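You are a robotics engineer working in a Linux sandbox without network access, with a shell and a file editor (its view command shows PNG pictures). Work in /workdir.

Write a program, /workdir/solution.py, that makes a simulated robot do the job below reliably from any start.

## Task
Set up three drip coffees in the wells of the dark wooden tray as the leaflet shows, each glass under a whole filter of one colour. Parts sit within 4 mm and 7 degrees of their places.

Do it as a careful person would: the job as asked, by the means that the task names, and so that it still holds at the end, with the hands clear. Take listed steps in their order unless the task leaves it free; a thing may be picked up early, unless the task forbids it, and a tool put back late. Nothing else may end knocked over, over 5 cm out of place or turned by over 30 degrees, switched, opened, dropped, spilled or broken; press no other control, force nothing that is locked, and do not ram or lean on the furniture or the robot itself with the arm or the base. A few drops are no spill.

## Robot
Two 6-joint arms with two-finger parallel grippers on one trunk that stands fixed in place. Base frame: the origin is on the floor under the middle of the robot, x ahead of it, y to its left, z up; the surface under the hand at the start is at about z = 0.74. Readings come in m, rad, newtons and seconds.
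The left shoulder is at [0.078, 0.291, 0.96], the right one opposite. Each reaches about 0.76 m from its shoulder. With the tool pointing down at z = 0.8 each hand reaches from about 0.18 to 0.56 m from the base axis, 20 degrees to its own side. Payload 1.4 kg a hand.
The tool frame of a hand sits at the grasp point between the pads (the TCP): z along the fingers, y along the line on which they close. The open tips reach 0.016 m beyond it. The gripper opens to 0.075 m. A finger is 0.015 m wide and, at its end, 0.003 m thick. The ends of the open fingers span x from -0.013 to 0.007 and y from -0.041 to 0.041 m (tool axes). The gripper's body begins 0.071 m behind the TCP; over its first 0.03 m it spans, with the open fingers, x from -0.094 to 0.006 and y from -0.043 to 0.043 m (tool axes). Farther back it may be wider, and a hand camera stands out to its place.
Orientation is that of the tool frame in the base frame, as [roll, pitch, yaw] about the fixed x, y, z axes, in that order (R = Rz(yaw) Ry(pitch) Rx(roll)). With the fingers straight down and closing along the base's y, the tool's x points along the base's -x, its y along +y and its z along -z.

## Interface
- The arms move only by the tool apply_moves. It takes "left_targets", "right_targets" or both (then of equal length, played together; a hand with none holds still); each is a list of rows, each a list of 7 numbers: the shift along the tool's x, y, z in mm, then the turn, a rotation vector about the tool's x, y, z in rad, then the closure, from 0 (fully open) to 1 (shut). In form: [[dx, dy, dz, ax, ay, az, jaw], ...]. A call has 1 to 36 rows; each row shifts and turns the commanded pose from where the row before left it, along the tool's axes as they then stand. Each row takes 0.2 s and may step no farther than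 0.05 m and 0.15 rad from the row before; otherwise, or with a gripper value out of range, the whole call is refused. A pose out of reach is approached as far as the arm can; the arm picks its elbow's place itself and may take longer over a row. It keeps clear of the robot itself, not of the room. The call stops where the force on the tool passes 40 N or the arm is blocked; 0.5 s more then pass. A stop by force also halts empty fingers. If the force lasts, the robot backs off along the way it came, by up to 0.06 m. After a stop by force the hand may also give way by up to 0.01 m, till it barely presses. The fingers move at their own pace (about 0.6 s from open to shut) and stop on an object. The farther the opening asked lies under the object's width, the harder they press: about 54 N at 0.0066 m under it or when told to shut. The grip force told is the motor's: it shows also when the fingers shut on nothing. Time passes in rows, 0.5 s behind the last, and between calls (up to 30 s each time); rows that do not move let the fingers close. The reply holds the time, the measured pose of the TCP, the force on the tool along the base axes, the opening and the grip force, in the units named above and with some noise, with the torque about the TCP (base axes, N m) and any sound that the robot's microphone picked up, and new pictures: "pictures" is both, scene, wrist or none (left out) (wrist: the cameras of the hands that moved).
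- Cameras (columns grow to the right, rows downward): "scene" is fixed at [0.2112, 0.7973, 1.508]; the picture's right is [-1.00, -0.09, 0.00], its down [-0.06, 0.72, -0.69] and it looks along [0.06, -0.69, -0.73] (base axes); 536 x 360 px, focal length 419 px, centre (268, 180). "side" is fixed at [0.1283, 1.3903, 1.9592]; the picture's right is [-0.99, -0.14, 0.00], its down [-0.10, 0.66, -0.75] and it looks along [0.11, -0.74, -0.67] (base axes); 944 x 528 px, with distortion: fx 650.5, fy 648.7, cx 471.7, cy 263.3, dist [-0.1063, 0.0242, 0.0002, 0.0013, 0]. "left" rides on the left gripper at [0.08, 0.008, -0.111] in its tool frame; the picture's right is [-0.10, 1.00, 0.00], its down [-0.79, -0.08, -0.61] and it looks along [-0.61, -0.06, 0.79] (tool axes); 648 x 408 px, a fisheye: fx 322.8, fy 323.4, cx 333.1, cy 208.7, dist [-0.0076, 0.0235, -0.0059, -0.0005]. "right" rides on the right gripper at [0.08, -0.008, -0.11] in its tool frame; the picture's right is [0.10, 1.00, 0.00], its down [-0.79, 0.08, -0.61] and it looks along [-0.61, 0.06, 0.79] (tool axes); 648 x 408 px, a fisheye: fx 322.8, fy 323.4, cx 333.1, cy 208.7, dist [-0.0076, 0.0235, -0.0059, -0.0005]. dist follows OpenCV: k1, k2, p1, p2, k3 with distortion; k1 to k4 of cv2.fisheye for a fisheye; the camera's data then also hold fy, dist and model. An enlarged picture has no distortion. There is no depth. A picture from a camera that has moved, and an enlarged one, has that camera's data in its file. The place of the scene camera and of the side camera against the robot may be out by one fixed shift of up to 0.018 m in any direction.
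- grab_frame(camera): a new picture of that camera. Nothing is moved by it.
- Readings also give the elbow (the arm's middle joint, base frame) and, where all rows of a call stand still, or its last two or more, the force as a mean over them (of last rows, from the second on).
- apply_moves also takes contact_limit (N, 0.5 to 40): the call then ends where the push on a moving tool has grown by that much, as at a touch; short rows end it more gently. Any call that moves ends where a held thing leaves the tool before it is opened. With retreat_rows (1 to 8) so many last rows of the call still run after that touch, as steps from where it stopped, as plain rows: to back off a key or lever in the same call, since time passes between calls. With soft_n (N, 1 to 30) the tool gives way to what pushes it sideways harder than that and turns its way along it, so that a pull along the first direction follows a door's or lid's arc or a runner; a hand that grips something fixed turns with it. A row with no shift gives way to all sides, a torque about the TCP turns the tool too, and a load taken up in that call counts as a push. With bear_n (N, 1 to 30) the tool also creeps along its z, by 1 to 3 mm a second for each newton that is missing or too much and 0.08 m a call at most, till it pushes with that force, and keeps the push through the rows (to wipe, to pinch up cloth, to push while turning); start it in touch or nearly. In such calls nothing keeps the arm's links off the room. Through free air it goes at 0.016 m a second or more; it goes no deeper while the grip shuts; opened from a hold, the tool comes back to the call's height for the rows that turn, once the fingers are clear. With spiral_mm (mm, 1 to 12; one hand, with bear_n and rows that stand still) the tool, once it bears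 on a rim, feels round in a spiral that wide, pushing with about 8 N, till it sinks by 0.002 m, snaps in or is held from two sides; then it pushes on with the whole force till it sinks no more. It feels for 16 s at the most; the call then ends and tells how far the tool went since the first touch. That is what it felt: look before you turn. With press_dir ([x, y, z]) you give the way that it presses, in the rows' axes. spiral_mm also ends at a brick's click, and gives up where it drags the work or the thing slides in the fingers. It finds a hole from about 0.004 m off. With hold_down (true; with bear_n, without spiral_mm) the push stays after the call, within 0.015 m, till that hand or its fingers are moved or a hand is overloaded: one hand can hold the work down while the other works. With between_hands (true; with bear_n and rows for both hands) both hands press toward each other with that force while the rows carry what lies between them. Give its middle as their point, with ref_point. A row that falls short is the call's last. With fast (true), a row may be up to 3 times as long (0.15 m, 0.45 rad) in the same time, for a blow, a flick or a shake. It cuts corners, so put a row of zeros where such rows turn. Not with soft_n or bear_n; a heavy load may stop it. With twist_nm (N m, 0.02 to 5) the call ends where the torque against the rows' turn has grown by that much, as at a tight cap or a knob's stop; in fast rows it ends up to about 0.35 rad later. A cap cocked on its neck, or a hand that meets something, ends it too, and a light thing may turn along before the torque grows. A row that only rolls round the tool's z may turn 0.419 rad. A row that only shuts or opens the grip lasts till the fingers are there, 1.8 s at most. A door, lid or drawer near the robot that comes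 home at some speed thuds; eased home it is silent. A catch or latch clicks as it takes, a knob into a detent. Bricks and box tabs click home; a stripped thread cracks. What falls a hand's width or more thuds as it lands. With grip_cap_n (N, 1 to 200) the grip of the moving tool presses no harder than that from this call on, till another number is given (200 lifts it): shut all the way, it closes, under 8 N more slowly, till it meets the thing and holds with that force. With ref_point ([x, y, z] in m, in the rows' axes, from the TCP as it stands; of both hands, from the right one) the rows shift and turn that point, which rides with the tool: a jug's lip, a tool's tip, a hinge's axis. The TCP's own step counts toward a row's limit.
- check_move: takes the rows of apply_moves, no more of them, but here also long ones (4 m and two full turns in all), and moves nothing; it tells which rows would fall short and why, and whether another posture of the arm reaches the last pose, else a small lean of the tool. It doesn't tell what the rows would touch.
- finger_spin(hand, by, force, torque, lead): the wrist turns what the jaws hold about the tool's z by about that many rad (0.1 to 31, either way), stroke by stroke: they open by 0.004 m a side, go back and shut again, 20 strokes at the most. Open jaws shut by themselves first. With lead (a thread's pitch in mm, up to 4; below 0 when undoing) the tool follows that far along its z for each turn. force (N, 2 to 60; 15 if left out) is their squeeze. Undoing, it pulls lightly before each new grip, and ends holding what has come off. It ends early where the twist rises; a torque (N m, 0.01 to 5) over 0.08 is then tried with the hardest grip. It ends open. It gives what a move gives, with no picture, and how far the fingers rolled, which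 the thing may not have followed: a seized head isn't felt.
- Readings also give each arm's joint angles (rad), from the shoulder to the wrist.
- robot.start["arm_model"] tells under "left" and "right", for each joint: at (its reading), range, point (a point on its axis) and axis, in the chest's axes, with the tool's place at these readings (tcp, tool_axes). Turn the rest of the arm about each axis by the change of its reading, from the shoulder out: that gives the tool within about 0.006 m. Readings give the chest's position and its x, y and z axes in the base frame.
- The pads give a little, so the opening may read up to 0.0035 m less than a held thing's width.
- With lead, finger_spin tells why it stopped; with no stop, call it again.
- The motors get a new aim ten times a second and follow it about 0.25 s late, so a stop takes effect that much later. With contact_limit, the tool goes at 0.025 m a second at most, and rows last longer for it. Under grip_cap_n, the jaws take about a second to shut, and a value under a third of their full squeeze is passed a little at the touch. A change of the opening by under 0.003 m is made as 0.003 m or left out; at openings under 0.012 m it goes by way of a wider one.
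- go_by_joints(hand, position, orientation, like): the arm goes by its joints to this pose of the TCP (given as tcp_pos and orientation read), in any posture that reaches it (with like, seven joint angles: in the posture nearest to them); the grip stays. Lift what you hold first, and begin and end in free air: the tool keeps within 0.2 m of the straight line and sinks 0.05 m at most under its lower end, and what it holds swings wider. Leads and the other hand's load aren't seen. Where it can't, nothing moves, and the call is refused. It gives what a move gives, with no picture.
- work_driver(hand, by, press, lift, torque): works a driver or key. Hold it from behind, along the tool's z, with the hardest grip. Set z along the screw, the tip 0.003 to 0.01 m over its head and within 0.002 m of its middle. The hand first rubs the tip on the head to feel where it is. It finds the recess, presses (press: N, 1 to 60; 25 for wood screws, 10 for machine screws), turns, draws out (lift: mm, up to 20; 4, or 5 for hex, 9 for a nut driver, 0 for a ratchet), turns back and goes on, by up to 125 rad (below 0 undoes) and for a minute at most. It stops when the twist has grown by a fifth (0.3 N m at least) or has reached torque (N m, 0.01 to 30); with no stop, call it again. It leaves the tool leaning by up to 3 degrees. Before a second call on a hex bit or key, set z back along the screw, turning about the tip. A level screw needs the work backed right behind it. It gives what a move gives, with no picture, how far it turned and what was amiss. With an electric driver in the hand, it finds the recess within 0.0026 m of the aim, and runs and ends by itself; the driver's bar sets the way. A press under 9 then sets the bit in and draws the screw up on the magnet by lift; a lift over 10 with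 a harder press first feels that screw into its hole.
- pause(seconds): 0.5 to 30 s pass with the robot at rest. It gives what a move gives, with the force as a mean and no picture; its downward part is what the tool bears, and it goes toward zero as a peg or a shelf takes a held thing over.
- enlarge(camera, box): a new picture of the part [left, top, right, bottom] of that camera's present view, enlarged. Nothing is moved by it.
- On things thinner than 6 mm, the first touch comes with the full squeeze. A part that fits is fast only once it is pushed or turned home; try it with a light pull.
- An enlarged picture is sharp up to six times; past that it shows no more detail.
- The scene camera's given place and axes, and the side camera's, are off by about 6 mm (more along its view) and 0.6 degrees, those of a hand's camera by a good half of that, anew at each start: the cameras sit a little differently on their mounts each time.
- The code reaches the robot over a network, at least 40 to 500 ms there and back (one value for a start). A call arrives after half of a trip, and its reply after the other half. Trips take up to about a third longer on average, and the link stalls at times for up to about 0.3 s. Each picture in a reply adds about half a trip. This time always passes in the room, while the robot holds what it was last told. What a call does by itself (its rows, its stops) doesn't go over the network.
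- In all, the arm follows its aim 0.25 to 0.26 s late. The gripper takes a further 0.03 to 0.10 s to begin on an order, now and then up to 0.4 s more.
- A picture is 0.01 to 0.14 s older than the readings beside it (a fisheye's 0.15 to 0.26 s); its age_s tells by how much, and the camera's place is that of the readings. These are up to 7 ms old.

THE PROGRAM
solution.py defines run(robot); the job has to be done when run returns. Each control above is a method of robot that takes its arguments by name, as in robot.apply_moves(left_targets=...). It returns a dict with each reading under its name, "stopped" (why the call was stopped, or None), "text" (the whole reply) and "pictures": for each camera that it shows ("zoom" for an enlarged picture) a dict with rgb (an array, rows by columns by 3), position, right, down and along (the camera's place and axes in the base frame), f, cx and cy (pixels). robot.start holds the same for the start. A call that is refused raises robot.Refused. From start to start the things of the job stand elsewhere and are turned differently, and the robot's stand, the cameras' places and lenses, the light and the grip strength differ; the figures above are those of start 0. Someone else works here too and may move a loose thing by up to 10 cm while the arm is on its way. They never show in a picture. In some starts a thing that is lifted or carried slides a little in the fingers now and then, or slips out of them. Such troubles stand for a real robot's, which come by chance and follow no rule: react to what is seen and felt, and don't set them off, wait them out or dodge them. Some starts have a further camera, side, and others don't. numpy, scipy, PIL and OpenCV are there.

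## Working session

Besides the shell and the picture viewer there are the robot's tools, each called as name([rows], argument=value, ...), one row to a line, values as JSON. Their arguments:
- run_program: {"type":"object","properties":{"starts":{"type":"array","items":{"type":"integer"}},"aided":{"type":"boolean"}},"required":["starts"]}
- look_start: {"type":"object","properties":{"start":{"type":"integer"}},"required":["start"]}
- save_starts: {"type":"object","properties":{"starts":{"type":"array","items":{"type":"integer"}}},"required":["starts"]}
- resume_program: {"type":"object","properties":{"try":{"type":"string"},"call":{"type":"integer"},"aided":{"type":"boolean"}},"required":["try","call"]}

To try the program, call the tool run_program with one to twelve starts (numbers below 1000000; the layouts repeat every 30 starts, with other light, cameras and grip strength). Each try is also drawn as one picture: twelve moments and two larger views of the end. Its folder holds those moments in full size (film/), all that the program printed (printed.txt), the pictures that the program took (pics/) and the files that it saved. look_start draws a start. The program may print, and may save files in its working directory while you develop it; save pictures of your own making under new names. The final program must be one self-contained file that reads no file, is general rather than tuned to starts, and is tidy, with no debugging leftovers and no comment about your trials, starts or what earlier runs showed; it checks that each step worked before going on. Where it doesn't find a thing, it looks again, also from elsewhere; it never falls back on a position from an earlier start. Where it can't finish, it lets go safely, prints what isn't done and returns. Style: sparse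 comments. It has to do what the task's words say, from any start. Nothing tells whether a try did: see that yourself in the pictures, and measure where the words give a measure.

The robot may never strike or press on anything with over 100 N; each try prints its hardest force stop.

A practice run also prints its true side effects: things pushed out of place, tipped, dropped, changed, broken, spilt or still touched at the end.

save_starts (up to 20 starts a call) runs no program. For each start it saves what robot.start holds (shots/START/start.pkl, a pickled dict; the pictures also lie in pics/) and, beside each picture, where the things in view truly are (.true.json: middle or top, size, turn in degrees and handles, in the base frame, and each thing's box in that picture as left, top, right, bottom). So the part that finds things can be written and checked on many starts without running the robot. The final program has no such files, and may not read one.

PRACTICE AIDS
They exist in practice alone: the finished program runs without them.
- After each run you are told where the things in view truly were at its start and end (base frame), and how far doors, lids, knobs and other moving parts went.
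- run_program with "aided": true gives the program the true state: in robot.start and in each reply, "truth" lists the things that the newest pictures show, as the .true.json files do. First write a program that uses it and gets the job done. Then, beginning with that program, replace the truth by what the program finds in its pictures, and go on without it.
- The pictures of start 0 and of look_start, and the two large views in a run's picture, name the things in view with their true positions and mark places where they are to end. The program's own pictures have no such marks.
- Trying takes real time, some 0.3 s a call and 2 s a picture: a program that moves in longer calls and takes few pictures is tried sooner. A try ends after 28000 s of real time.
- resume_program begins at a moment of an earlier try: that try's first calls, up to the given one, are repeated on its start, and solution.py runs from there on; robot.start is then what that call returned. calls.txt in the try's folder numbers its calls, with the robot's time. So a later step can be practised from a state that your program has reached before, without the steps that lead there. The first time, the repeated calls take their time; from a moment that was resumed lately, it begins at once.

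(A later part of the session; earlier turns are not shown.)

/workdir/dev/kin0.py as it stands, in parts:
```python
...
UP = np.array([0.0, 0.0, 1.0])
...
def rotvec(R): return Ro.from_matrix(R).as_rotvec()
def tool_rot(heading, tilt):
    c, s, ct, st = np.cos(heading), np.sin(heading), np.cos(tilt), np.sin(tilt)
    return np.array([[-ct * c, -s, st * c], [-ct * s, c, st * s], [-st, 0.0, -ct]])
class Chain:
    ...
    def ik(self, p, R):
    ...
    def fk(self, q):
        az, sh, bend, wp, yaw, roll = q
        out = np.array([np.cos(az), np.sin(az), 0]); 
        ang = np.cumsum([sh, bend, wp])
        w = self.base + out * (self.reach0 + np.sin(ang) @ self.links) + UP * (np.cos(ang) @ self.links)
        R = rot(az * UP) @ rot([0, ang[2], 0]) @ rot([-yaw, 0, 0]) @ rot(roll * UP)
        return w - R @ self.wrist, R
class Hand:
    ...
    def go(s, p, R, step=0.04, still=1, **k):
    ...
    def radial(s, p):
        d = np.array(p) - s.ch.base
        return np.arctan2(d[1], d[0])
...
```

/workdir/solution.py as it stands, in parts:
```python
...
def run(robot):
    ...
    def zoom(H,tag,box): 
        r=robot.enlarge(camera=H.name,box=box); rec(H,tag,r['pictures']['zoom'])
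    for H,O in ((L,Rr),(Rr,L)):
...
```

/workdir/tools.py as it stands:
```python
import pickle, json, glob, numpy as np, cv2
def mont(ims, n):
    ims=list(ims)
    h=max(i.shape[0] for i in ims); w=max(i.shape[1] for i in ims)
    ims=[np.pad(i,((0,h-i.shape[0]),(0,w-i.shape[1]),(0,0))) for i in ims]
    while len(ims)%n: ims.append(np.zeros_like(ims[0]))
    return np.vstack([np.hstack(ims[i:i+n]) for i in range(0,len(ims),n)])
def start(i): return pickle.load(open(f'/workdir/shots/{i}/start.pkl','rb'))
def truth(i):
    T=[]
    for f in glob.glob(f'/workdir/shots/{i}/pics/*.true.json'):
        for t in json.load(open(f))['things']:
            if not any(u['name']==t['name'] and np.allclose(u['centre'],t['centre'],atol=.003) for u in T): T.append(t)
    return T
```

```bash
cd /workdir; cat > dev/cal3.py <<'EOF'
import sys; sys.path.insert(0,'dev'); sys.path.insert(0,'.')
from kin0 import *; from tools import *
res=pickle.load(open('dev/cal1.pkl','rb'))
f=lambda a:' '.join('%5.1f'%x for x in a)
def jac(ch,q):
    p,R=ch.fk(q); J=[]
    for e in np.eye(6)*1e-5:
        p2,R2=ch.fk(q+e); J.append(np.r_[p2-p,rotvec(R2@R.T)]/1e-5)
    return np.array(J).T
for mode in ('dq','dq+tool','dq+tool+base','dq+tool+sag','dq+tool+back','dq+tool+sag+back','dq+tool+sag+back+base'):
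 tot=[]
 for st in ('0','2','7','12'):
  D=pickle.load(open(f'runs/008_start{st}/cal.pkl','rb'))
  for h in ('left','right'):
    ch=Chain(D['start']['arm_model'][h],np.array(D['start']['chest position'])); A=[];b=[]
    for r in res:
        d=r['d']
        if r['st']!=st or d['hand']!=h or r['q']<.5 or r['n']<4: continue
        dR=r['R']@r['R0'].T; p=r['p']+dR@(d['p']-r['p0'])
        q=ch.ik(d['p'],d['R'])[0]; qc=ch.ik(d['cp'],d['cR'])[0]; J=jac(ch,q); cols=[J*.04]
        Z=np.zeros((3,3))
        if 'tool' in mode: cols+=[np.vstack([d['R'],Z])*.005,np.vstack([Z,d['R']])*.04]
        if 'base' in mode: cols+=[np.vstack([np.eye(3),Z])*.005]
        if 'sag' in mode: cols+=[J[:,1:5]*J[2,1:5]*.05]
        if 'back' in mode: cols+=[J*np.clip((qc-q)/.005,-1,1)*.01]
        w=np.array([1e3]*3+[1/.004]*3)
        A.append(np.hstack(cols)*w[:,None]); b.append(np.r_[p-d['p'],rotvec(dR)]*w)
    A=np.array(A);b=np.array(b); E=[]
    sol=lambda A,b:np.linalg.solve(np.einsum('nij,nik->jk',A,A)+np.eye(A.shape[2]),np.einsum('nij,ni->j',A,b))
    for i in range(len(A)):
        k=np.arange(len(A))!=i; E.append((b[i]-A[i]@sol(A[k],b[k]))*[1,1,1,.229,.229,.229])
    tot+=E
    if mode in('dq+tool','dq+tool+sag+back'): x=sol(A,b); print('  ',st,h[0],f(np.sqrt(np.mean(np.square(E),0))),'|',f(np.degrees(x[:6]*.04)),'|',f(x[6:9]*5),'|',f(np.degrees(x[9:12]*.04)),'|',f(x[12:]))
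 print(mode,f(np.sqrt(np.mean(np.square(tot),0))),'median',f(np.median(np.abs(tot),0)*1.48))
EOF
python3 dev/cal3.py
```

```text
dq   3.6   4.4   2.9   0.4   0.4   0.2 median   3.7   4.8   2.7   0.4   0.3   0.2
   0 l   3.8   6.1   2.4   0.4   0.2   0.3 |   0.6   1.0  -0.5   0.1   1.3  -0.4 |   4.0  -5.8  -1.1 |   0.9   1.5   0.5 | 
   0 r   1.1   1.0   1.7   0.3   0.2   0.2 |  -0.1   0.5  -0.2   0.1  -0.5   1.1 |   8.4   1.8 -10.5 |  -0.7  -0.2   0.8 | 
   2 l   4.2   3.8   1.5   0.4   0.5   0.3 |  -1.3   0.3  -0.2  -0.1   3.7   1.4 |  -4.6   3.4  -6.4 |  -0.5  -0.0   0.8 | 
   2 r   4.3   4.6   3.7   0.3   0.3   0.2 |  -0.0  -1.1   1.2  -3.1   1.1   2.9 |   8.3   1.7  -4.0 |  -0.1  -0.4   2.6 | 
   7 l   3.8   3.7   2.4   0.4   0.5   0.2 |  -1.3  -0.0  -1.2   0.8   2.1   1.4 |  -0.3   0.1  -1.7 |  -0.7  -0.5   1.4 | 
   7 r   2.9   4.9   3.6   0.4   0.3   0.3 |  -0.6   0.9  -0.5   2.0   1.2   1.9 |  -3.6  -0.6  -1.9 |   0.1  -0.0   2.0 | 
   12 l   4.1   5.4   1.3   0.3   0.2   0.2 |  -0.3   0.4  -0.7   2.0   1.4  -0.2 |   1.0  -0.2   3.4 |   0.1   0.1  -0.1 | 
   12 r   1.6   1.5   1.0   0.4   0.2   0.2 |  -0.8   0.9  -0.9   1.8   1.3   0.9 |   1.7  -0.2  -2.9 |   0.3  -0.6   0.9 | 
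dq+tool   3.4   4.3   2.4   0.4   0.3   0.2 median   3.4   3.3   2.1   0.4   0.3   0.3
dq+tool+base   1.7   1.8   1.5   0.3   0.3   0.2 median   1.0   1.5   1.7   0.3   0.3   0.3
dq+tool+sag   3.4   4.4   1.9   0.4   0.3   0.2 median   3.2   3.3   1.8   0.4   0.4   0.3
dq+tool+back   3.5   3.9   2.3   0.4   0.4   0.3 median   3.2   3.1   1.9   0.4   0.4   0.3
   0 l   3.8   6.0   2.2   0.4   0.3   0.4 |   0.5   1.5  -1.9   0.2   1.0  -0.4 |   2.7  -4.0  -1.5 |   0.7   1.4   0.2 |   0.6  -1.8   1.0   0.8  -0.6  -0.3  -0.5  -0.1   0.5  -0.2
   0 r   0.7   0.8   1.7   0.4   0.3   0.2 |  -0.1   0.8   0.5  -0.0  -0.3   1.0 |   8.0   1.1 -10.5 |  -0.4  -0.1   0.9 |   0.5   0.7  -0.6  -0.0  -0.3  -0.1  -0.4  -0.5   0.0   0.0
   2 l   5.0   3.8   2.0   0.5   0.5   0.3 |  -1.3  -0.1   0.1  -0.0   3.7   1.4 |  -6.3   2.9  -6.8 |  -0.5  -0.3   0.9 |  -0.4   0.1  -0.6  -0.7  -0.1  -0.2  -0.2   0.1  -0.5  -0.0
   2 r   4.6   3.9   3.1   0.3   0.3   0.5 |  -0.2  -2.4   3.1  -3.1   1.1   2.9 |  10.0   2.3  -0.8 |  -0.1   0.0   2.5 |  -0.7   2.5  -2.3   0.2   0.8   0.4   0.2  -0.1   0.1  -0.5
   7 l   3.9   3.8   2.0   0.4   0.7   0.3 |  -1.5  -0.5  -0.6   0.5   2.2   1.4 |  -0.5   1.4  -2.5 |  -0.7  -0.3   1.2 |  -0.3   0.2   1.6  -0.3  -0.3   0.3   0.3  -0.1   0.3   0.0
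   7 r   2.5   4.4   2.7   0.3   0.7   0.3 |  -0.6   0.5  -2.5   2.6   1.7   1.8 |  -4.5  -2.0   0.7 |   0.6  -0.2   2.2 |  -0.1  -2.1   0.1   1.9  -0.6  -0.1   0.2   0.1  -0.4   0.0
   12 l   3.6   4.9   0.9   0.3   0.3   0.4 |  -0.2   0.7  -1.4   1.5   1.6  -0.3 |   1.3  -1.8   1.7 |   0.5   0.3   0.0 |   0.2  -1.1   0.4  -1.1  -0.9   0.1   0.1  -0.3   0.4  -0.4
   12 r   1.9   1.9   1.3   0.5   0.3   0.2 |  -0.8   0.4  -0.7   1.9   1.1   0.9 |   0.9  -0.0  -2.0 |   0.1  -0.6   0.9 |  -0.3   0.1  -0.0   0.9  -0.2   0.0   0.1  -0.0  -0.3  -0.1
dq+tool+sag+back   3.5   4.0   2.1   0.4   0.4   0.3 median   3.2   3.7   1.8   0.4   0.5   0.3
dq+tool+sag+back+base   1.8   1.7   1.6   0.4   0.4   0.2 median   1.2   1.3   1.9   0.3   0.3   0.2
```

```bash
cd /workdir; cat dev/kin0.py > solution.py; cat >> solution.py <<'EOF'
def run(robot):
    H=Hand(robot,'left'); log=[]
    def goq(q,tag,still=0):
        H.go(*H.ch.fk(q),still=still); log.append((tag,q.copy(),H.ch.ik(H.p,H.R)[0],H.r['time_s'],H.r['left_wrist_force']))
    for p,t in (([.35,.3,.92],.3),([.6,.3,.92],.6)):
        H.go(p,tool_rot(0,t)); q0=H.ch.ik(H.cp,H.cR)[0]
        q=q0.copy()
        for s in [1]*22+[-1]*36+[1]*28:
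            q=q+s*np.radians(.1); goq(q,'stair')
        for i in range(6): goq(q,'wait',5)
        for a in (.3,.3,.3,.3,-.3,-.3,-.3,-.3,-.3,-.3,-.3,-.3,-.3,.6,.6,.6,.6,.6,-1,-1,-1,-1,2,2,-2,-2):
            q=q+np.radians(a); goq(q,'big',1)
    pickle.dump(log,open('fr.pkl','wb'))
EOF
```

```text
(no output)
```

run_program(starts=[3,4], aided=true)

```text
start 3: the program ran to its end; ended at 231 s after 238 calls; force stops 0; side effects: none; picture: runs/009_start3/film.png
truly, at the start (base frame, m): coffee tray middle [0.523, -0.03, 0.749], turned -86.0 degrees; coffee glass middle [0.376, 0.156, 0.779], turned -75.0 degrees; red filter plate middle [0.514, 0.357, 0.772], turned -89.0 degrees; red filter chamber middle [0.545, -0.303, 0.768], turned 176.0 degrees; red filter press middle [0.682, -0.02, 0.756], turned -71.0 degrees; red filter lid middle [0.408, -0.433, 0.754], turned 102.0 degrees; coffee glass middle [0.639, 0.245, 0.779], turned 153.0 degrees; gold filter plate middle [0.634, 0.36, 0.772], turned -89.0 degrees; gold filter chamber middle [0.36, -0.292, 0.768], turned 88.0 degrees; gold filter press middle [0.376, -0.08, 0.756], turned -172.0 degrees; gold filter lid middle [0.793, -0.374, 0.754], turned -131.0 degrees; coffee glass middle [0.381, 0.057, 0.779], turned 68.0 degrees; blue filter plate middle [0.394, 0.355, 0.772], turned -89.0 degrees; blue filter chamber middle [0.505, -0.449, 0.768], turned -80.0 degrees; blue filter press middle [0.684, -0.143, 0.756], turned -118.0 degrees; blue filter lid middle [0.45, -0.295, 0.754], turned -77.0 degrees
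truly, at the end (base frame, m): coffee tray middle [0.523, -0.03, 0.749], turned -86.0 degrees; coffee glass middle [0.376, 0.156, 0.779], turned -75.0 degrees; red filter plate middle [0.514, 0.357, 0.772], turned -89.0 degrees; red filter chamber middle [0.545, -0.303, 0.768], turned 176.0 degrees; red filter press middle [0.682, -0.02, 0.756], turned -71.0 degrees; red filter lid middle [0.408, -0.433, 0.754], turned 102.0 degrees; coffee glass middle [0.639, 0.245, 0.779], turned 153.0 degrees; gold filter plate middle [0.634, 0.36, 0.772], turned -89.0 degrees; gold filter chamber middle [0.36, -0.292, 0.768], turned 88.0 degrees; gold filter press middle [0.376, -0.08, 0.756], turned -172.0 degrees; gold filter lid middle [0.793, -0.374, 0.754], turned -131.0 degrees; coffee glass middle [0.381, 0.057, 0.779], turned 68.0 degrees; blue filter plate middle [0.394, 0.355, 0.772], turned -89.0 degrees; blue filter chamber middle [0.505, -0.449, 0.768], turned -80.0 degrees; blue filter press middle [0.684, -0.143, 0.756], turned -118.0 degrees; blue filter lid middle [0.45, -0.295, 0.754], turned -77.0 degrees

start 4: the program ran to its end; ended at 239 s after 238 calls; force stops 0; side effects: none; picture: runs/009_start4/film.png
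truly, at the start (base frame, m): coffee tray middle [0.525, -0.032, 0.749], turned -89.0 degrees; coffee glass middle [0.36, 0.237, 0.779], turned -52.0 degrees; red filter plate middle [0.515, 0.344, 0.772], turned -97.0 degrees; red filter chamber middle [0.656, -0.082, 0.768], turned -141.0 degrees; red filter press middle [0.371, -0.091, 0.756], turned -141.0 degrees; red filter lid middle [0.495, -0.446, 0.754], turned 109.0 degrees; coffee glass middle [0.524, 0.232, 0.779], turned -83.0 degrees; gold filter plate middle [0.634, 0.328, 0.772], turned -97.0 degrees; gold filter chamber middle [0.386, -0.405, 0.768], turned -143.0 degrees; gold filter press middle [0.418, -0.252, 0.756], turned -81.0 degrees; gold filter lid middle [0.695, -0.376, 0.754], turned -47.0 degrees; coffee glass middle [0.642, 0.121, 0.779], turned 14.0 degrees; blue filter plate middle [0.396, 0.359, 0.772], turned -97.0 degrees; blue filter chamber middle [0.443, -0.577, 0.768], turned -171.0 degrees; blue filter press middle [0.41, 0.104, 0.756], turned -72.0 degrees; blue filter lid middle [0.512, -0.278, 0.754], turned 138.0 degrees
truly, at the end (base frame, m): coffee tray middle [0.525, -0.032, 0.749], turned -89.0 degrees; coffee glass middle [0.36, 0.237, 0.779], turned -52.0 degrees; red filter plate middle [0.515, 0.344, 0.772], turned -97.0 degrees; red filter chamber middle [0.656, -0.082, 0.768], turned -141.0 degrees; red filter press middle [0.371, -0.091, 0.756], turned -141.0 degrees; red filter lid middle [0.495, -0.446, 0.754], turned 109.0 degrees; coffee glass middle [0.524, 0.232, 0.779], turned -83.0 degrees; gold filter plate middle [0.634, 0.328, 0.772], turned -97.0 degrees; gold filter chamber middle [0.386, -0.405, 0.768], turned -143.0 degrees; gold filter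 press middle [0.418, -0.252, 0.756], turned -81.0 degrees; gold filter lid middle [0.695, -0.376, 0.754], turned -47.0 degrees; coffee glass middle [0.642, 0.121, 0.779], turned 14.0 degrees; blue filter plate middle [0.396, 0.359, 0.772], turned -97.0 degrees; blue filter chamber middle [0.443, -0.577, 0.768], turned -171.0 degrees; blue filter press middle [0.41, 0.104, 0.756], turned -72.0 degrees; blue filter lid middle [0.512, -0.278, 0.754], turned 138.0 degrees
```

```bash
cd /workdir; cat >> tools.py <<'EOF'
def plot(series, w=900, h=230, lim=None, title=''):
    im=np.full((h,w,3),255,np.uint8); lo,hi=lim or (min(map(np.min,series)),max(map(np.max,series)))
    Y=lambda y:int(h-10-(y-lo)/(hi-lo+1e-9)*(h-20))
    for y in np.arange(np.ceil(lo),hi,max(1,round((hi-lo)/10))): cv2.line(im,(0,Y(y)),(w,Y(y)),(220,220,220)); cv2.putText(im,'%g'%y,(0,Y(y)),0,.35,(0,0,0))
    for s,c in zip(series,[(0,0,0),(0,0,255),(255,0,0),(0,160,0),(200,0,200),(0,150,200)]):
        P=np.array([(int(20+i*(w-30)/len(s)),Y(y)) for i,y in enumerate(s)]); cv2.polylines(im,[P],False,c,1,cv2.LINE_AA)
        for p in P: cv2.circle(im,tuple(map(int,p)),1,c,-1)
    cv2.putText(im,title,(40,15),0,.5,(0,0,0)); return im
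EOF
python3 -c "
from tools import *
ims=[]
Ls=[pickle.load(open(f,'rb')) for f in sorted(glob.glob('runs/*/fr.pkl'))]
for j in range(6):
  for L in Ls:
    c=np.degrees([l[1][j] for l in L]); m=np.degrees([l[2][j] for l in L]); n=len(c)//2; z=np.r_[[c[0]]*n,[c[n]]*n]
    ims.append(plot([c-z,m-z,c-m],lim=(-2.5,4),title='j%d'%j,w=950))
cv2.imwrite('v/a.png',mont(ims,2))"
```

```text
(no output)
```

View /workdir/v/a.png

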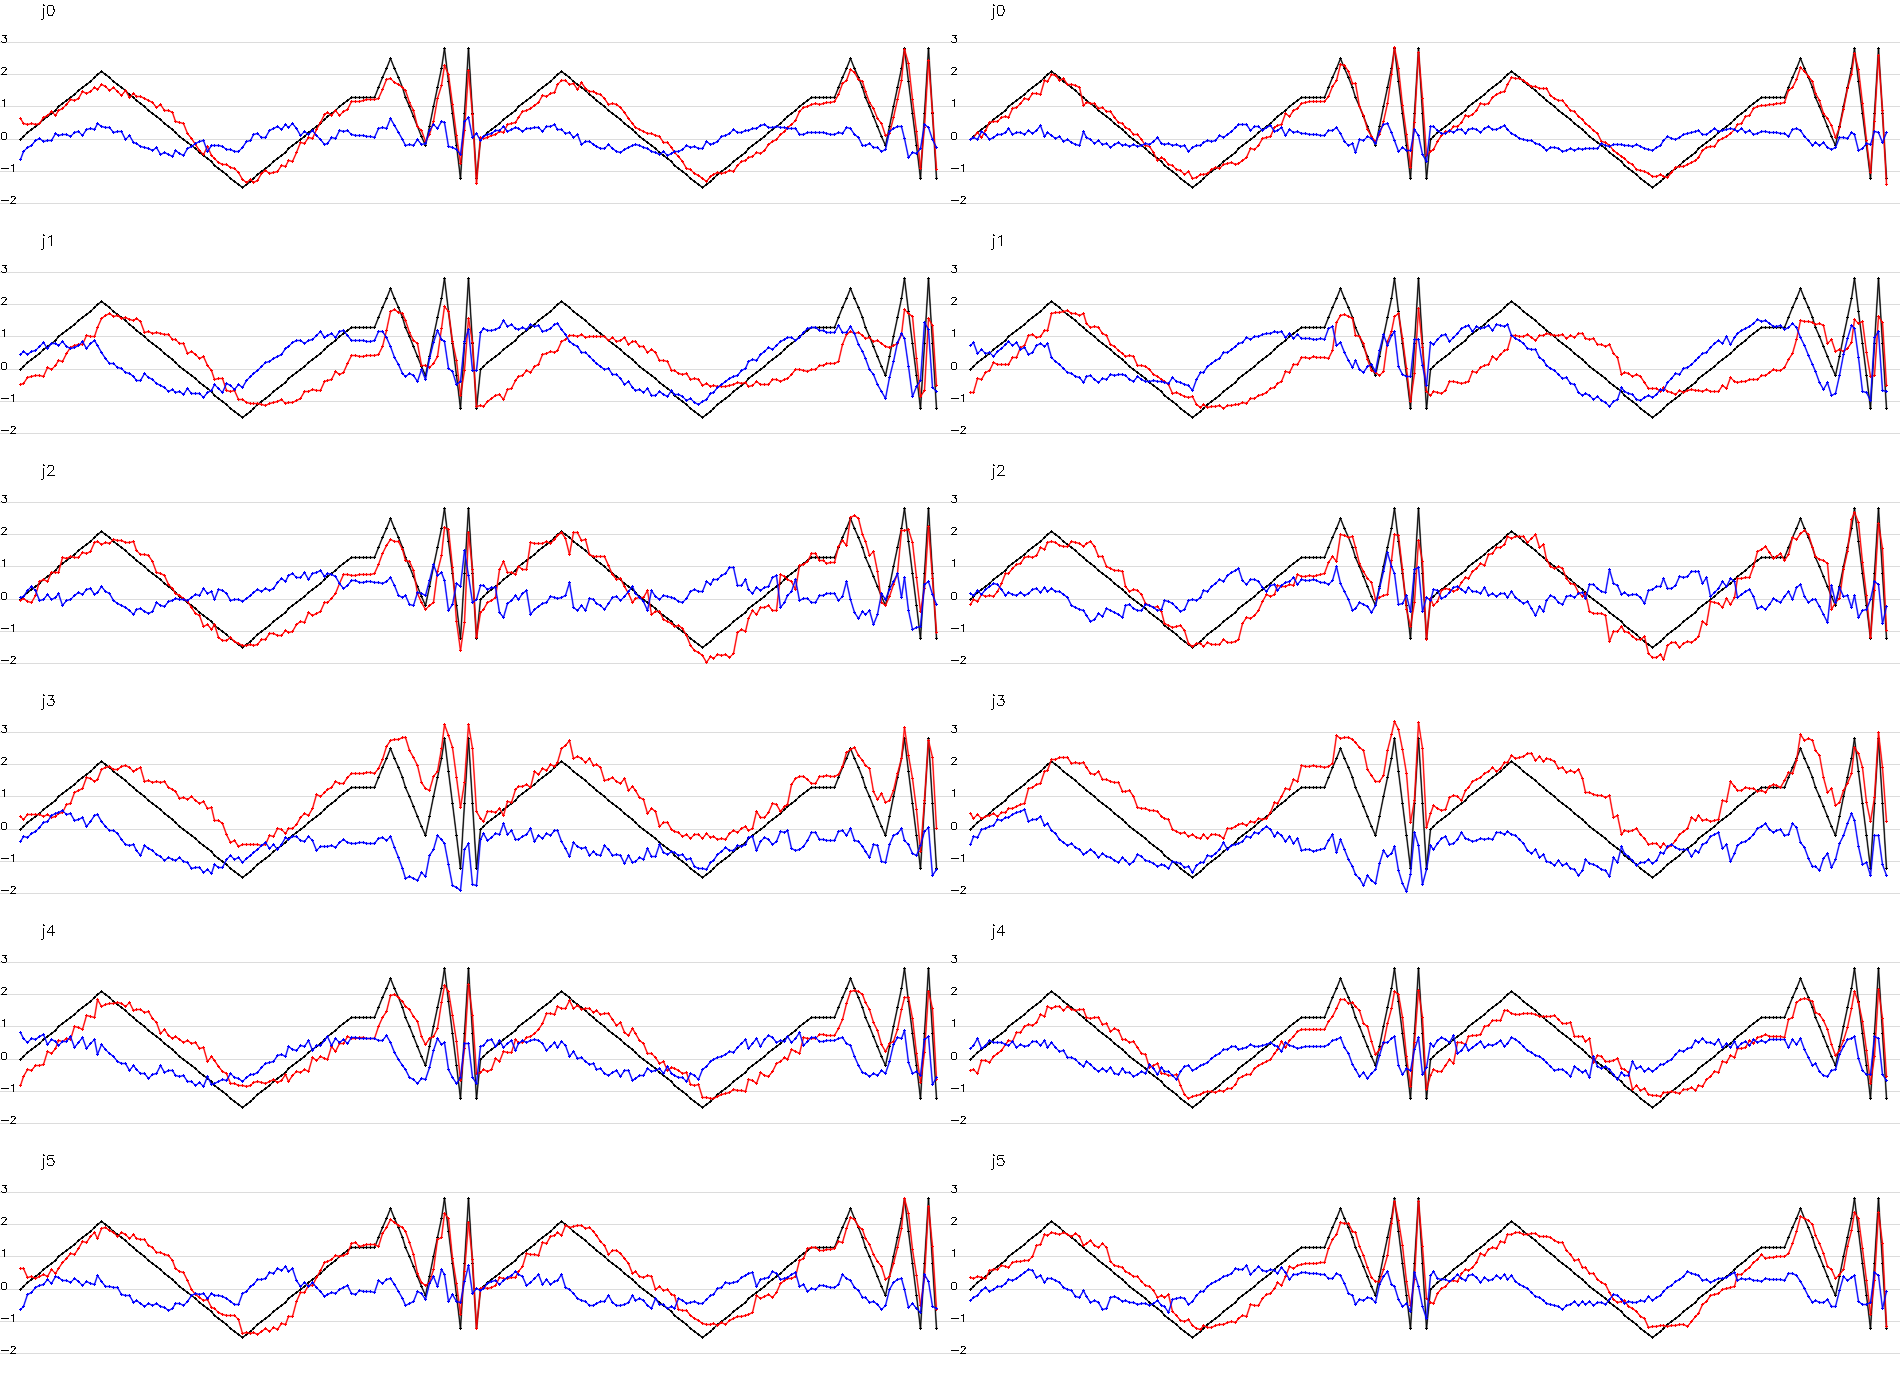

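```bash
cd /workdir; cat dev/kin0.py > solution.py; cat >> solution.py <<'EOF'
LAG=np.radians([.3,.8,.5,.55,.55,.45])
def run(robot):
    H=Hand(robot,'left'); log=[]; rs=np.random.RandomState(1); raw=[]
    ik=lambda p,R:H.ch.ik(p,R)[0]
    def go(p,R,**k):
        H.go(p,R,**k); raw.append((ik(H.cp,H.cR),ik(H.p,H.R),H.r['time_s']))
    H.go([.4,.3,.95],tool_rot(0,.4)); q0=ik(H.cp,H.cR)
    for a in (2,-1.6,1.3,-1,.8,-.6,.4,-.2,0): go(*H.ch.fk(q0+a*LAG),still=0)
    for i in range(6): go(H.cp+[.00001,0,0],H.cR,still=0); print('tiny',(H.p*1000).round(1),end=' ')
    for it in range(18):
        var=it%3
        p=np.array([rs.uniform(.35,.56),rs.uniform(.1,.4),.89]); R=tool_rot(H.radial(p)+rs.uniform(-.3,.3),rs.uniform(.35,.6))
        go(p+UP*.06,R); go(p+UP*.03,R,step=.015); 
        def step(t,g=1.,ff=0):
            if ff:
                qc,qm,qt=ik(H.cp,H.cR),ik(H.p,H.R),ik(t,R); e=qt-qm
                want=LAG*np.clip(e/np.radians(.25),-1,1); have=np.clip(qc-qm-H.bias,-LAG,LAG)
                extra=np.where(np.abs(want)>have*np.sign(e),want-have,0)*np.clip(np.abs(e)/np.radians(.25),0,1)
                go(*H.ch.fk(qc+e*g+extra*ff),step=.01,still=0)
            else: go(H.cp+(t-H.p)*g,H.cR,step=.004,still=0)
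            return (H.p-t)*1000
        H.bias=0
        ff=.6 if var==2 else 0
        step(p+UP*.02,1,ff); n=0
        for n in range(8):
            e=step(p+UP*.012,1 if n==0 else .8,ff)
            if np.hypot(*e[:2])<.6 and abs(e[2])<2: break
        es=[e]
        if var==0: es.append(step(p))
        else:
            for z in (.009,.006,.003,0): es.append(step(p+UP*z,.9,ff))
        log.append((var,n+1,es))
    for v in range(3):
        L=[l for l in log if l[0]==v]; E=np.array([l[2] for l in L])
        print('\nvar',v,'iters',[l[1] for l in L],'lat rms',np.sqrt((E[:,:,:2]**2).sum(2).mean(0)).round(2),'max',np.hypot(E[:,:,0],E[:,:,1]).max(0).round(2),'z',E[:,-1,2].round(1),end='')
    pickle.dump((log,raw),open('fine.pkl','wb'))
EOF
```

```text
(no output)
```

run_program(starts=[3,8], aided=true)

```text
start 3: the program ran to its end; ended at 212 s after 197 calls; force stops 0; side effects: none; picture: runs/010_start3/film.png
truly, at the start (base frame, m): coffee tray middle [0.523, -0.03, 0.749], turned -86.0 degrees; coffee glass middle [0.376, 0.156, 0.779], turned -75.0 degrees; red filter plate middle [0.514, 0.357, 0.772], turned -89.0 degrees; red filter chamber middle [0.545, -0.303, 0.768], turned 176.0 degrees; red filter press middle [0.682, -0.02, 0.756], turned -71.0 degrees; red filter lid middle [0.408, -0.433, 0.754], turned 102.0 degrees; coffee glass middle [0.639, 0.245, 0.779], turned 153.0 degrees; gold filter plate middle [0.634, 0.36, 0.772], turned -89.0 degrees; gold filter chamber middle [0.36, -0.292, 0.768], turned 88.0 degrees; gold filter press middle [0.376, -0.08, 0.756], turned -172.0 degrees; gold filter lid middle [0.793, -0.374, 0.754], turned -131.0 degrees; coffee glass middle [0.381, 0.057, 0.779],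 turned 68.0 degrees; blue filter plate middle [0.394, 0.355, 0.772], turned -89.0 degrees; blue filter chamber middle [0.505, -0.449, 0.768], turned -80.0 degrees; blue filter press middle [0.684, -0.143, 0.756], turned -118.0 degrees; blue filter lid middle [0.45, -0.295, 0.754], turned -77.0 degrees
truly, at the end (base frame, m): coffee tray middle [0.523, -0.03, 0.749], turned -86.0 degrees; coffee glass middle [0.376, 0.156, 0.779], turned -75.0 degrees; red filter plate middle [0.514, 0.357, 0.772], turned -89.0 degrees; red filter chamber middle [0.545, -0.303, 0.768], turned 176.0 degrees; red filter press middle [0.682, -0.02, 0.756], turned -71.0 degrees; red filter lid middle [0.408, -0.433, 0.754], turned 102.0 degrees; coffee glass middle [0.639, 0.245, 0.779], turned 153.0 degrees; gold filter plate middle [0.634, 0.36, 0.772], turned -89.0 degrees; gold filter chamber middle [0.36, -0.292, 0.768], turned 88.0 degrees; gold filter press middle [0.376, -0.08, 0.756], turned -172.0 degrees; gold filter lid middle [0.793, -0.374, 0.754], turned -131.0 degrees; coffee glass middle [0.381, 0.057, 0.779], turned 68.0 degrees; blue filter plate middle [0.394, 0.355, 0.772], turned -89.0 degrees; blue filter chamber middle [0.505, -0.449, 0.768], turned -80.0 degrees; blue filter press middle [0.684, -0.143, 0.756], turned -118.0 degrees; blue filter lid middle [0.45, -0.295, 0.754], turned -77.0 degrees
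tiny [400.9 299.3 950.2] tiny [400.8 299.3 950.1] tiny [400.8 299.3 950.1] tiny [400.8 299.3 950.1] tiny [400.7 299.3 950.1] tiny [400.7 299.3 950. ] 
var 0 iters [2, 1, 3, 3, 1, 8] lat rms [0.68 1.53] max [1.31 2.01] z [0.8 0.7 3.8 1.7 1.8 4.5]
var 1 iters [1, 8, 1, 8, 7, 4] lat rms [1.13 0.56 1.18 1.   0.93] max [1.89 0.75 2.44 1.95 1.58] z [0.8 1.9 0.5 0.4 0.9 0.3]
var 2 iters [4, 5, 4, 5, 6, 2] lat rms [0.37 0.91 1.23 0.97 0.73] max [0.47 1.76 2.09 1.47 1.43] z [ 0.3  0.5  1.7 -1.6 -1.1  0.9]

start 8: the program ran to its end; ended at 208 s after 189 calls; force stops 0; side effects: none; picture: runs/010_start8/film.png
truly, at the start (base frame, m): coffee tray middle [0.389, 0.073, 0.749], turned -84.0 degrees; coffee glass middle [0.514, 0.327, 0.779], turned 110.0 degrees; red filter plate middle [0.401, 0.439, 0.772], turned -88.0 degrees; red filter chamber middle [0.63, -0.421, 0.768], turned 2.0 degrees; red filter press middle [0.538, 0.163, 0.756], turned -165.0 degrees; red filter lid middle [0.338, -0.374, 0.754], turned 24.0 degrees; coffee glass middle [0.489, 0.572, 0.779], turned -109.0 degrees; gold filter plate middle [0.521, 0.444, 0.772], turned -88.0 degrees; gold filter chamber middle [0.37, -0.21, 0.768], turned -26.0 degrees; gold filter press middle [0.573, -0.198, 0.756], turned -64.0 degrees; gold filter lid middle [0.526, -0.417, 0.754], turned -117.0 degrees; coffee glass middle [0.41, 0.334, 0.779], turned 153.0 degrees; blue filter plate middle [0.281, 0.434, 0.772], turned -88.0 degrees; blue filter chamber middle [0.579, 0.004, 0.768], turned -171.0 degrees; blue filter press middle [0.247, 0.201, 0.756], turned 133.0 degrees; blue filter lid middle [0.579, -0.307, 0.754], turned -123.0 degrees
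truly, at the end (base frame, m): coffee tray middle [0.389, 0.073, 0.749], turned -84.0 degrees; coffee glass middle [0.514, 0.327, 0.779], turned 110.0 degrees; red filter plate middle [0.401, 0.439, 0.772], turned -88.0 degrees; red filter chamber middle [0.63, -0.421, 0.768], turned 2.0 degrees; red filter press middle [0.538, 0.163, 0.756], turned -165.0 degrees; red filter lid middle [0.338, -0.374, 0.754], turned 24.0 degrees; coffee glass middle [0.489, 0.572, 0.779], turned -109.0 degrees; gold filter plate middle [0.521, 0.444, 0.772], turned -88.0 degrees; gold filter chamber middle [0.37, -0.21, 0.768], turned -26.0 degrees; gold filter press middle [0.573, -0.198, 0.756], turned -64.0 degrees; gold filter lid middle [0.526, -0.417, 0.754], turned -117.0 degrees; coffee glass middle [0.41, 0.334, 0.779], turned 153.0 degrees; blue filter plate middle [0.281, 0.434, 0.772], turned -88.0 degrees; blue filter chamber middle [0.579, 0.004, 0.768], turned -171.0 degrees; blue filter press middle [0.247, 0.201, 0.756], turned 133.0 degrees; blue filter lid middle [0.579, -0.307, 0.754], turned -123.0 degrees
tiny [399.6 299.4 949.1] tiny [399.6 299.4 949.1] tiny [399.6 299.4 949.1] tiny [399.7 299.4 949.1] tiny [399.7 299.4 949.2] tiny [399.7 299.4 949.2] 
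var 0 iters [1, 8, 1, 6, 6, 2] lat rms [0.72 1.24] max [1.32 1.91] z [1.3 5.2 0.1 9.1 7.  0.7]
var 1 iters [6, 2, 2, 1, 4, 1] lat rms [0.46 0.78 0.9  0.74 0.58] max [0.57 1.42 1.33 1.3  0.92] z [-0.3 -0.1 -0.7  0.9  0.5  0.6]
var 2 iters [2, 8, 5, 2, 4, 4] lat rms [0.34 0.71 1.43 1.04 1.11] max [0.52 1.24 2.26 1.72 1.48] z [-0.9 -0.7  2.1  0.3 -0.2 -0.1]
```

```bash
cd /workdir; python3 -c "
from tools import *
np.set_printoptions(precision=2,suppress=True,linewidth=170)
Ls=[pickle.load(open(f,'rb')) for f in sorted(glob.glob('runs/*/fr.pkl'))]
D=[]
for L in Ls:
  for o in (0,118):
    m=np.degrees([l[2] for l in L[o:o+86]]); d=np.diff(m,axis=0)
    D+= [d[8:21]-.1, d[40:57]+.1, d[74:85]-.1]
A=np.vstack(D); print('sd',A.std(0),'mean',A.mean(0)); print(np.corrcoef(A.T))
for k in (1,2,3): print('lag',k,np.array([np.corrcoef(np.concatenate([d[k:,j] for d in D]),np.concatenate([d[:-k,j] for d in D]))[0,1] for j in range(6)]))
# same layout of commands in two starts: repeatable?
print('between starts',np.array([np.corrcoef(np.vstack(D[:6])[:,j],np.vstack(D[6:])[:,j])[0,1] for j in range(6)]))
ims=[]
R=[pickle.load(open(f,'rb'))[1] for f in sorted(glob.glob('runs/*/fine.pkl'))]
for j in range(6):
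    im=np.full((450,600,3),255,np.uint8); cv2.line(im,(300,0),(300,450),(200,200,200)); cv2.line(im,(0,225),(600,225),(200,200,200))
    for raw,col in zip(R,((255,0,0),(0,0,255))):
        c=np.degrees([r[0][j] for r in raw]); m=np.degrees([r[1][j] for r in raw])
        for x,y in zip(c[1:]-m[:-1],np.diff(m)): cv2.circle(im,(int(300+x*100),int(225-y*100)),2,col,-1)
    ims.append(im)
cv2.imwrite('v/a.png',mont(ims,3))
"
```

```text
sd [0.1  0.13 0.2  0.17 0.17 0.13] mean [ 0.    0.    0.    0.01 -0.    0.  ]
[[ 1.    0.09  0.04 -0.01 -0.51  0.47]
 [ 0.09  1.   -0.42  0.66  0.01 -0.03]
 [ 0.04 -0.42  1.   -0.54 -0.14  0.18]
 [-0.01  0.66 -0.54  1.    0.17 -0.14]
 [-0.51  0.01 -0.14  0.17  1.   -0.39]
 [ 0.47 -0.03  0.18 -0.14 -0.39  1.  ]]
lag 1 [-0.34 -0.29 -0.25 -0.27 -0.53 -0.27]
lag 2 [-0.    0.03 -0.17  0.15  0.03 -0.02]
lag 3 [ 0.08  0.01 -0.1  -0.14  0.13 -0.21]
between starts [ 0.11  0.16 -0.22 -0.04 -0.03 -0.04]
```

View /workdir/v/a.png

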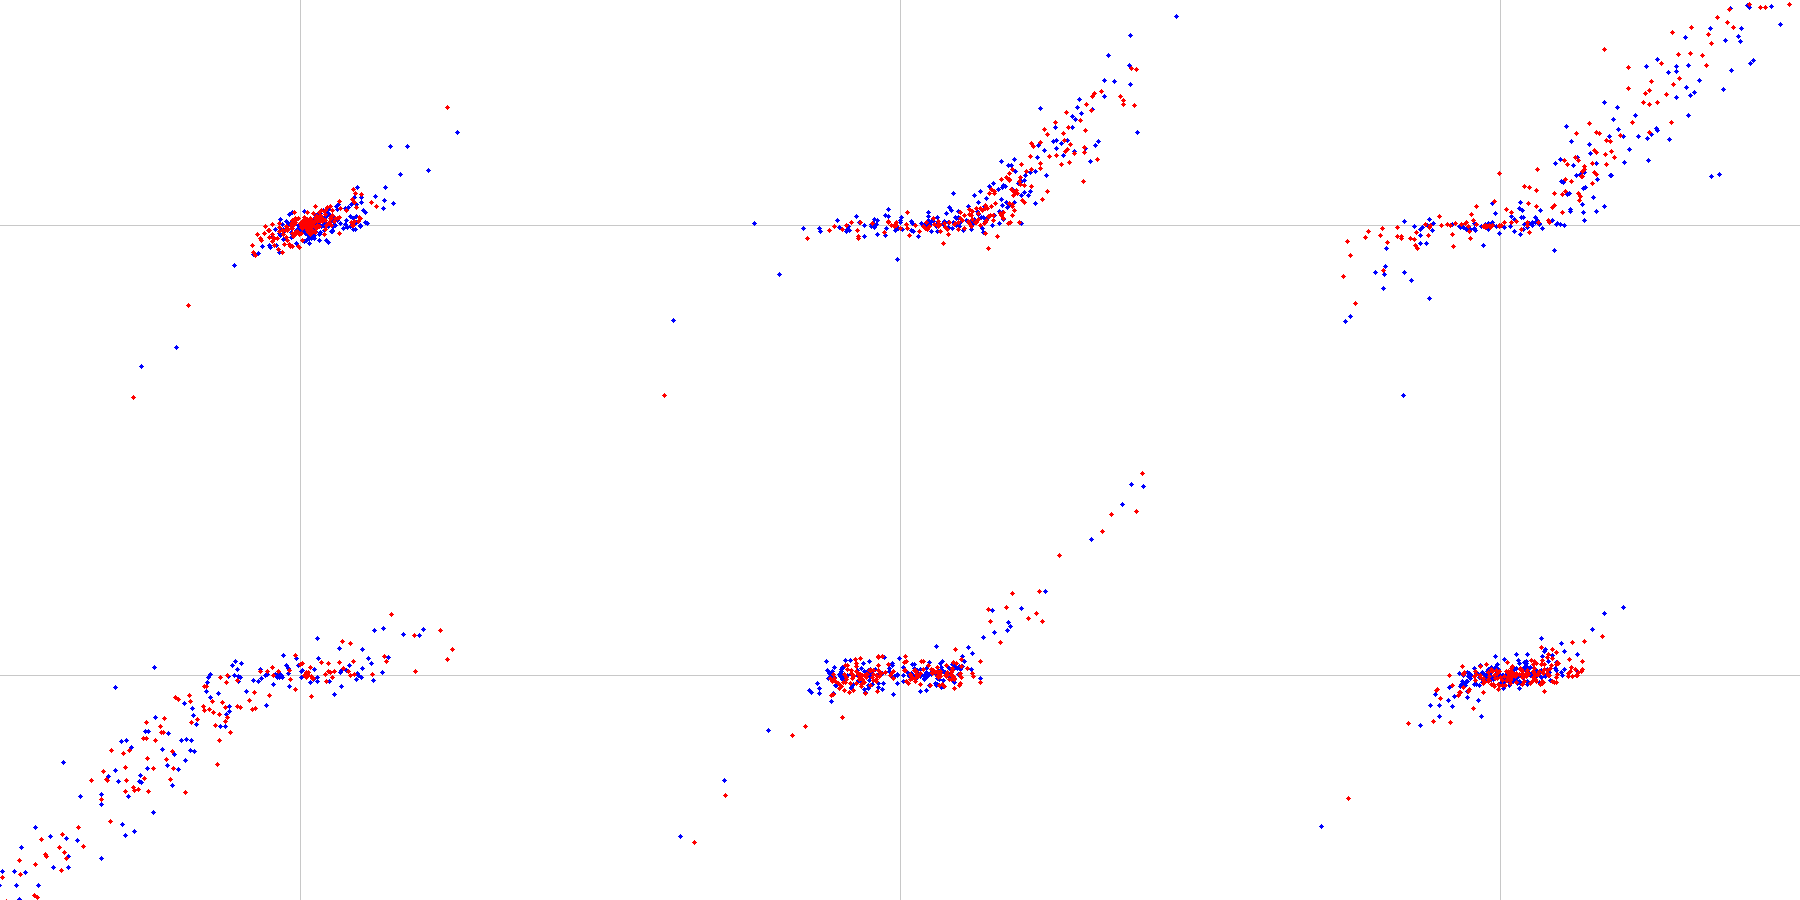

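```bash
cd /workdir; cat > dev/bird.py <<'EOF'
import sys; sys.path.insert(0,'.')
from tools import *
def proj(p,X):
    Y=(X-p['position'])@np.array([p['right'],p['down'],p['along']]).T; x=Y[...,0]/Y[...,2]; y=Y[...,1]/Y[...,2]
    if 'dist' in p and p['model']=='radial':
        k1,k2,p1,p2,k3=p['dist']; r=x*x+y*y; s=1+k1*r+k2*r*r; x,y=x*s+2*p1*x*y+p2*(r+2*x*x),y*s+p1*(r+2*y*y)+2*p2*x*y
    return np.stack([p['cx']+p['f']*x,p['cy']+p.get('fy',p['f'])*y],-1)
ims=[]; k=250
xx,yy=np.meshgrid(np.arange(1.15,.05,-1/k),np.arange(.78,-.78,-1/k),indexing='ij')
for i in range(30):
    s=start(i); T=truth(i); far=[]
    for t in T:
        c=np.array(t['centre'][:2]); d=min(np.hypot(*(c-[.06,y])) for y in (.3,-.3))
        if d>.6 and 'tray' not in t['name']: far.append('%s %.3f'%(t['name'].split()[-1],d))
    tr=[t for t in T if 'tray' in t['name']][0]; a=np.radians(tr['yaw']); u=np.array([np.cos(a),np.sin(a)]); u*=np.sign(u[1])
    W=[np.array(tr['centre'][:2])+u*.115*j for j in (1,0,-1)]
    print(i,'wells L',*['%.2f'%np.hypot(*(w-[.06,.3])) for w in W],'R',*['%.2f'%np.hypot(*(w-[.06,-.3])) for w in W],sorted(far,key=lambda s:s[-5:])[::-1], 'dist' in s['pictures']['scene'])
    p=min((s['pictures'][c] for c in ('scene','side')),key=lambda p:(p['position'][0]>.68)*1+np.linalg.norm(p['position']-[.6,0,.74])/p['f']*100+p['along'][2])
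    uv=proj(p,np.dstack([xx,yy,0*xx+.74])).astype(np.float32)
    im=cv2.remap(p['rgb'][:,:,::-1].copy(),uv[...,0],uv[...,1],cv2.INTER_CUBIC)
    for t in T: cv2.circle(im,(int((.78-t['centre'][1])*k),int((1.15-t['centre'][0])*k)),2,(0,255,0),-1)
    cv2.putText(im,str(i),(5,20),0,.7,(0,0,255),2); ims.append(im)
cv2.imwrite('v/a.png',mont(ims,5))
EOF
python3 dev/bird.py
```

```text
0 wells L 0.37 0.43 0.52 R 0.58 0.49 0.43 [] False
1 wells L 0.42 0.49 0.58 R 0.51 0.43 0.38 [] False
2 wells L 0.44 0.51 0.59 R 0.52 0.45 0.39 [] False
3 wells L 0.50 0.57 0.65 R 0.60 0.54 0.50 ['lid 0.737', 'press 0.682', 'press 0.643'] False
4 wells L 0.51 0.57 0.65 R 0.60 0.54 0.49 ['lid 0.640', 'chamber 0.635', 'glass 0.609'] False
5 wells L 0.48 0.51 0.56 R 0.73 0.65 0.58 ['chamber 0.650', 'plate 0.630', 'glass 0.627'] False
6 wells L 0.49 0.55 0.63 R 0.56 0.49 0.44 [] False
7 wells L 0.42 0.48 0.57 R 0.54 0.46 0.40 ['glass 0.612'] False
8 wells L 0.34 0.40 0.48 R 0.58 0.50 0.43 [] False
9 wells L 0.52 0.53 0.56 R 0.66 0.56 0.47 ['plate 0.638', 'chamber 0.633'] False
10 wells L 0.50 0.57 0.65 R 0.60 0.55 0.52 ['chamber 0.601'] False
11 wells L 0.44 0.51 0.59 R 0.52 0.45 0.39 [] False
12 wells L 0.38 0.43 0.51 R 0.60 0.51 0.45 ['plate 0.619'] False
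13 wells L 0.38 0.45 0.54 R 0.51 0.43 0.37 [] False
14 wells L 0.48 0.55 0.63 R 0.56 0.49 0.44 ['glass 0.615'] False
15 wells L 0.46 0.53 0.61 R 0.53 0.46 0.41 ['chamber 0.657'] False
16 wells L 0.37 0.42 0.50 R 0.57 0.48 0.40 [] False
17 wells L 0.35 0.38 0.44 R 0.69 0.61 0.53 [] False
18 wells L 0.58 0.60 0.63 R 0.62 0.53 0.45 ['plate 0.621'] False
19 wells L 0.38 0.46 0.55 R 0.49 0.41 0.34 [] False
20 wells L 0.45 0.50 0.57 R 0.63 0.55 0.48 ['chamber 0.661', 'plate 0.610'] False
21 wells L 0.43 0.48 0.55 R 0.54 0.45 0.38 [] False
22 wells L 0.44 0.49 0.56 R 0.63 0.55 0.48 ['chamber 0.670', 'plate 0.637'] False
23 wells L 0.49 0.53 0.60 R 0.67 0.60 0.54 ['plate 0.672', 'chamber 0.670', 'glass 0.650', 'chamber 0.649', 'glass 0.606'] False
24 wells L 0.49 0.53 0.60 R 0.66 0.59 0.53 ['press 0.666', 'press 0.659', 'lid 0.627', 'chamber 0.618'] False
25 wells L 0.36 0.42 0.50 R 0.59 0.51 0.44 [] False
26 wells L 0.36 0.44 0.53 R 0.56 0.49 0.43 [] False
27 wells L 0.43 0.51 0.61 R 0.45 0.38 0.33 [] False
28 wells L 0.52 0.51 0.52 R 0.70 0.60 0.50 ['lid 0.651'] False
29 wells L 0.32 0.35 0.42 R 0.62 0.52 0.43 [] False
```

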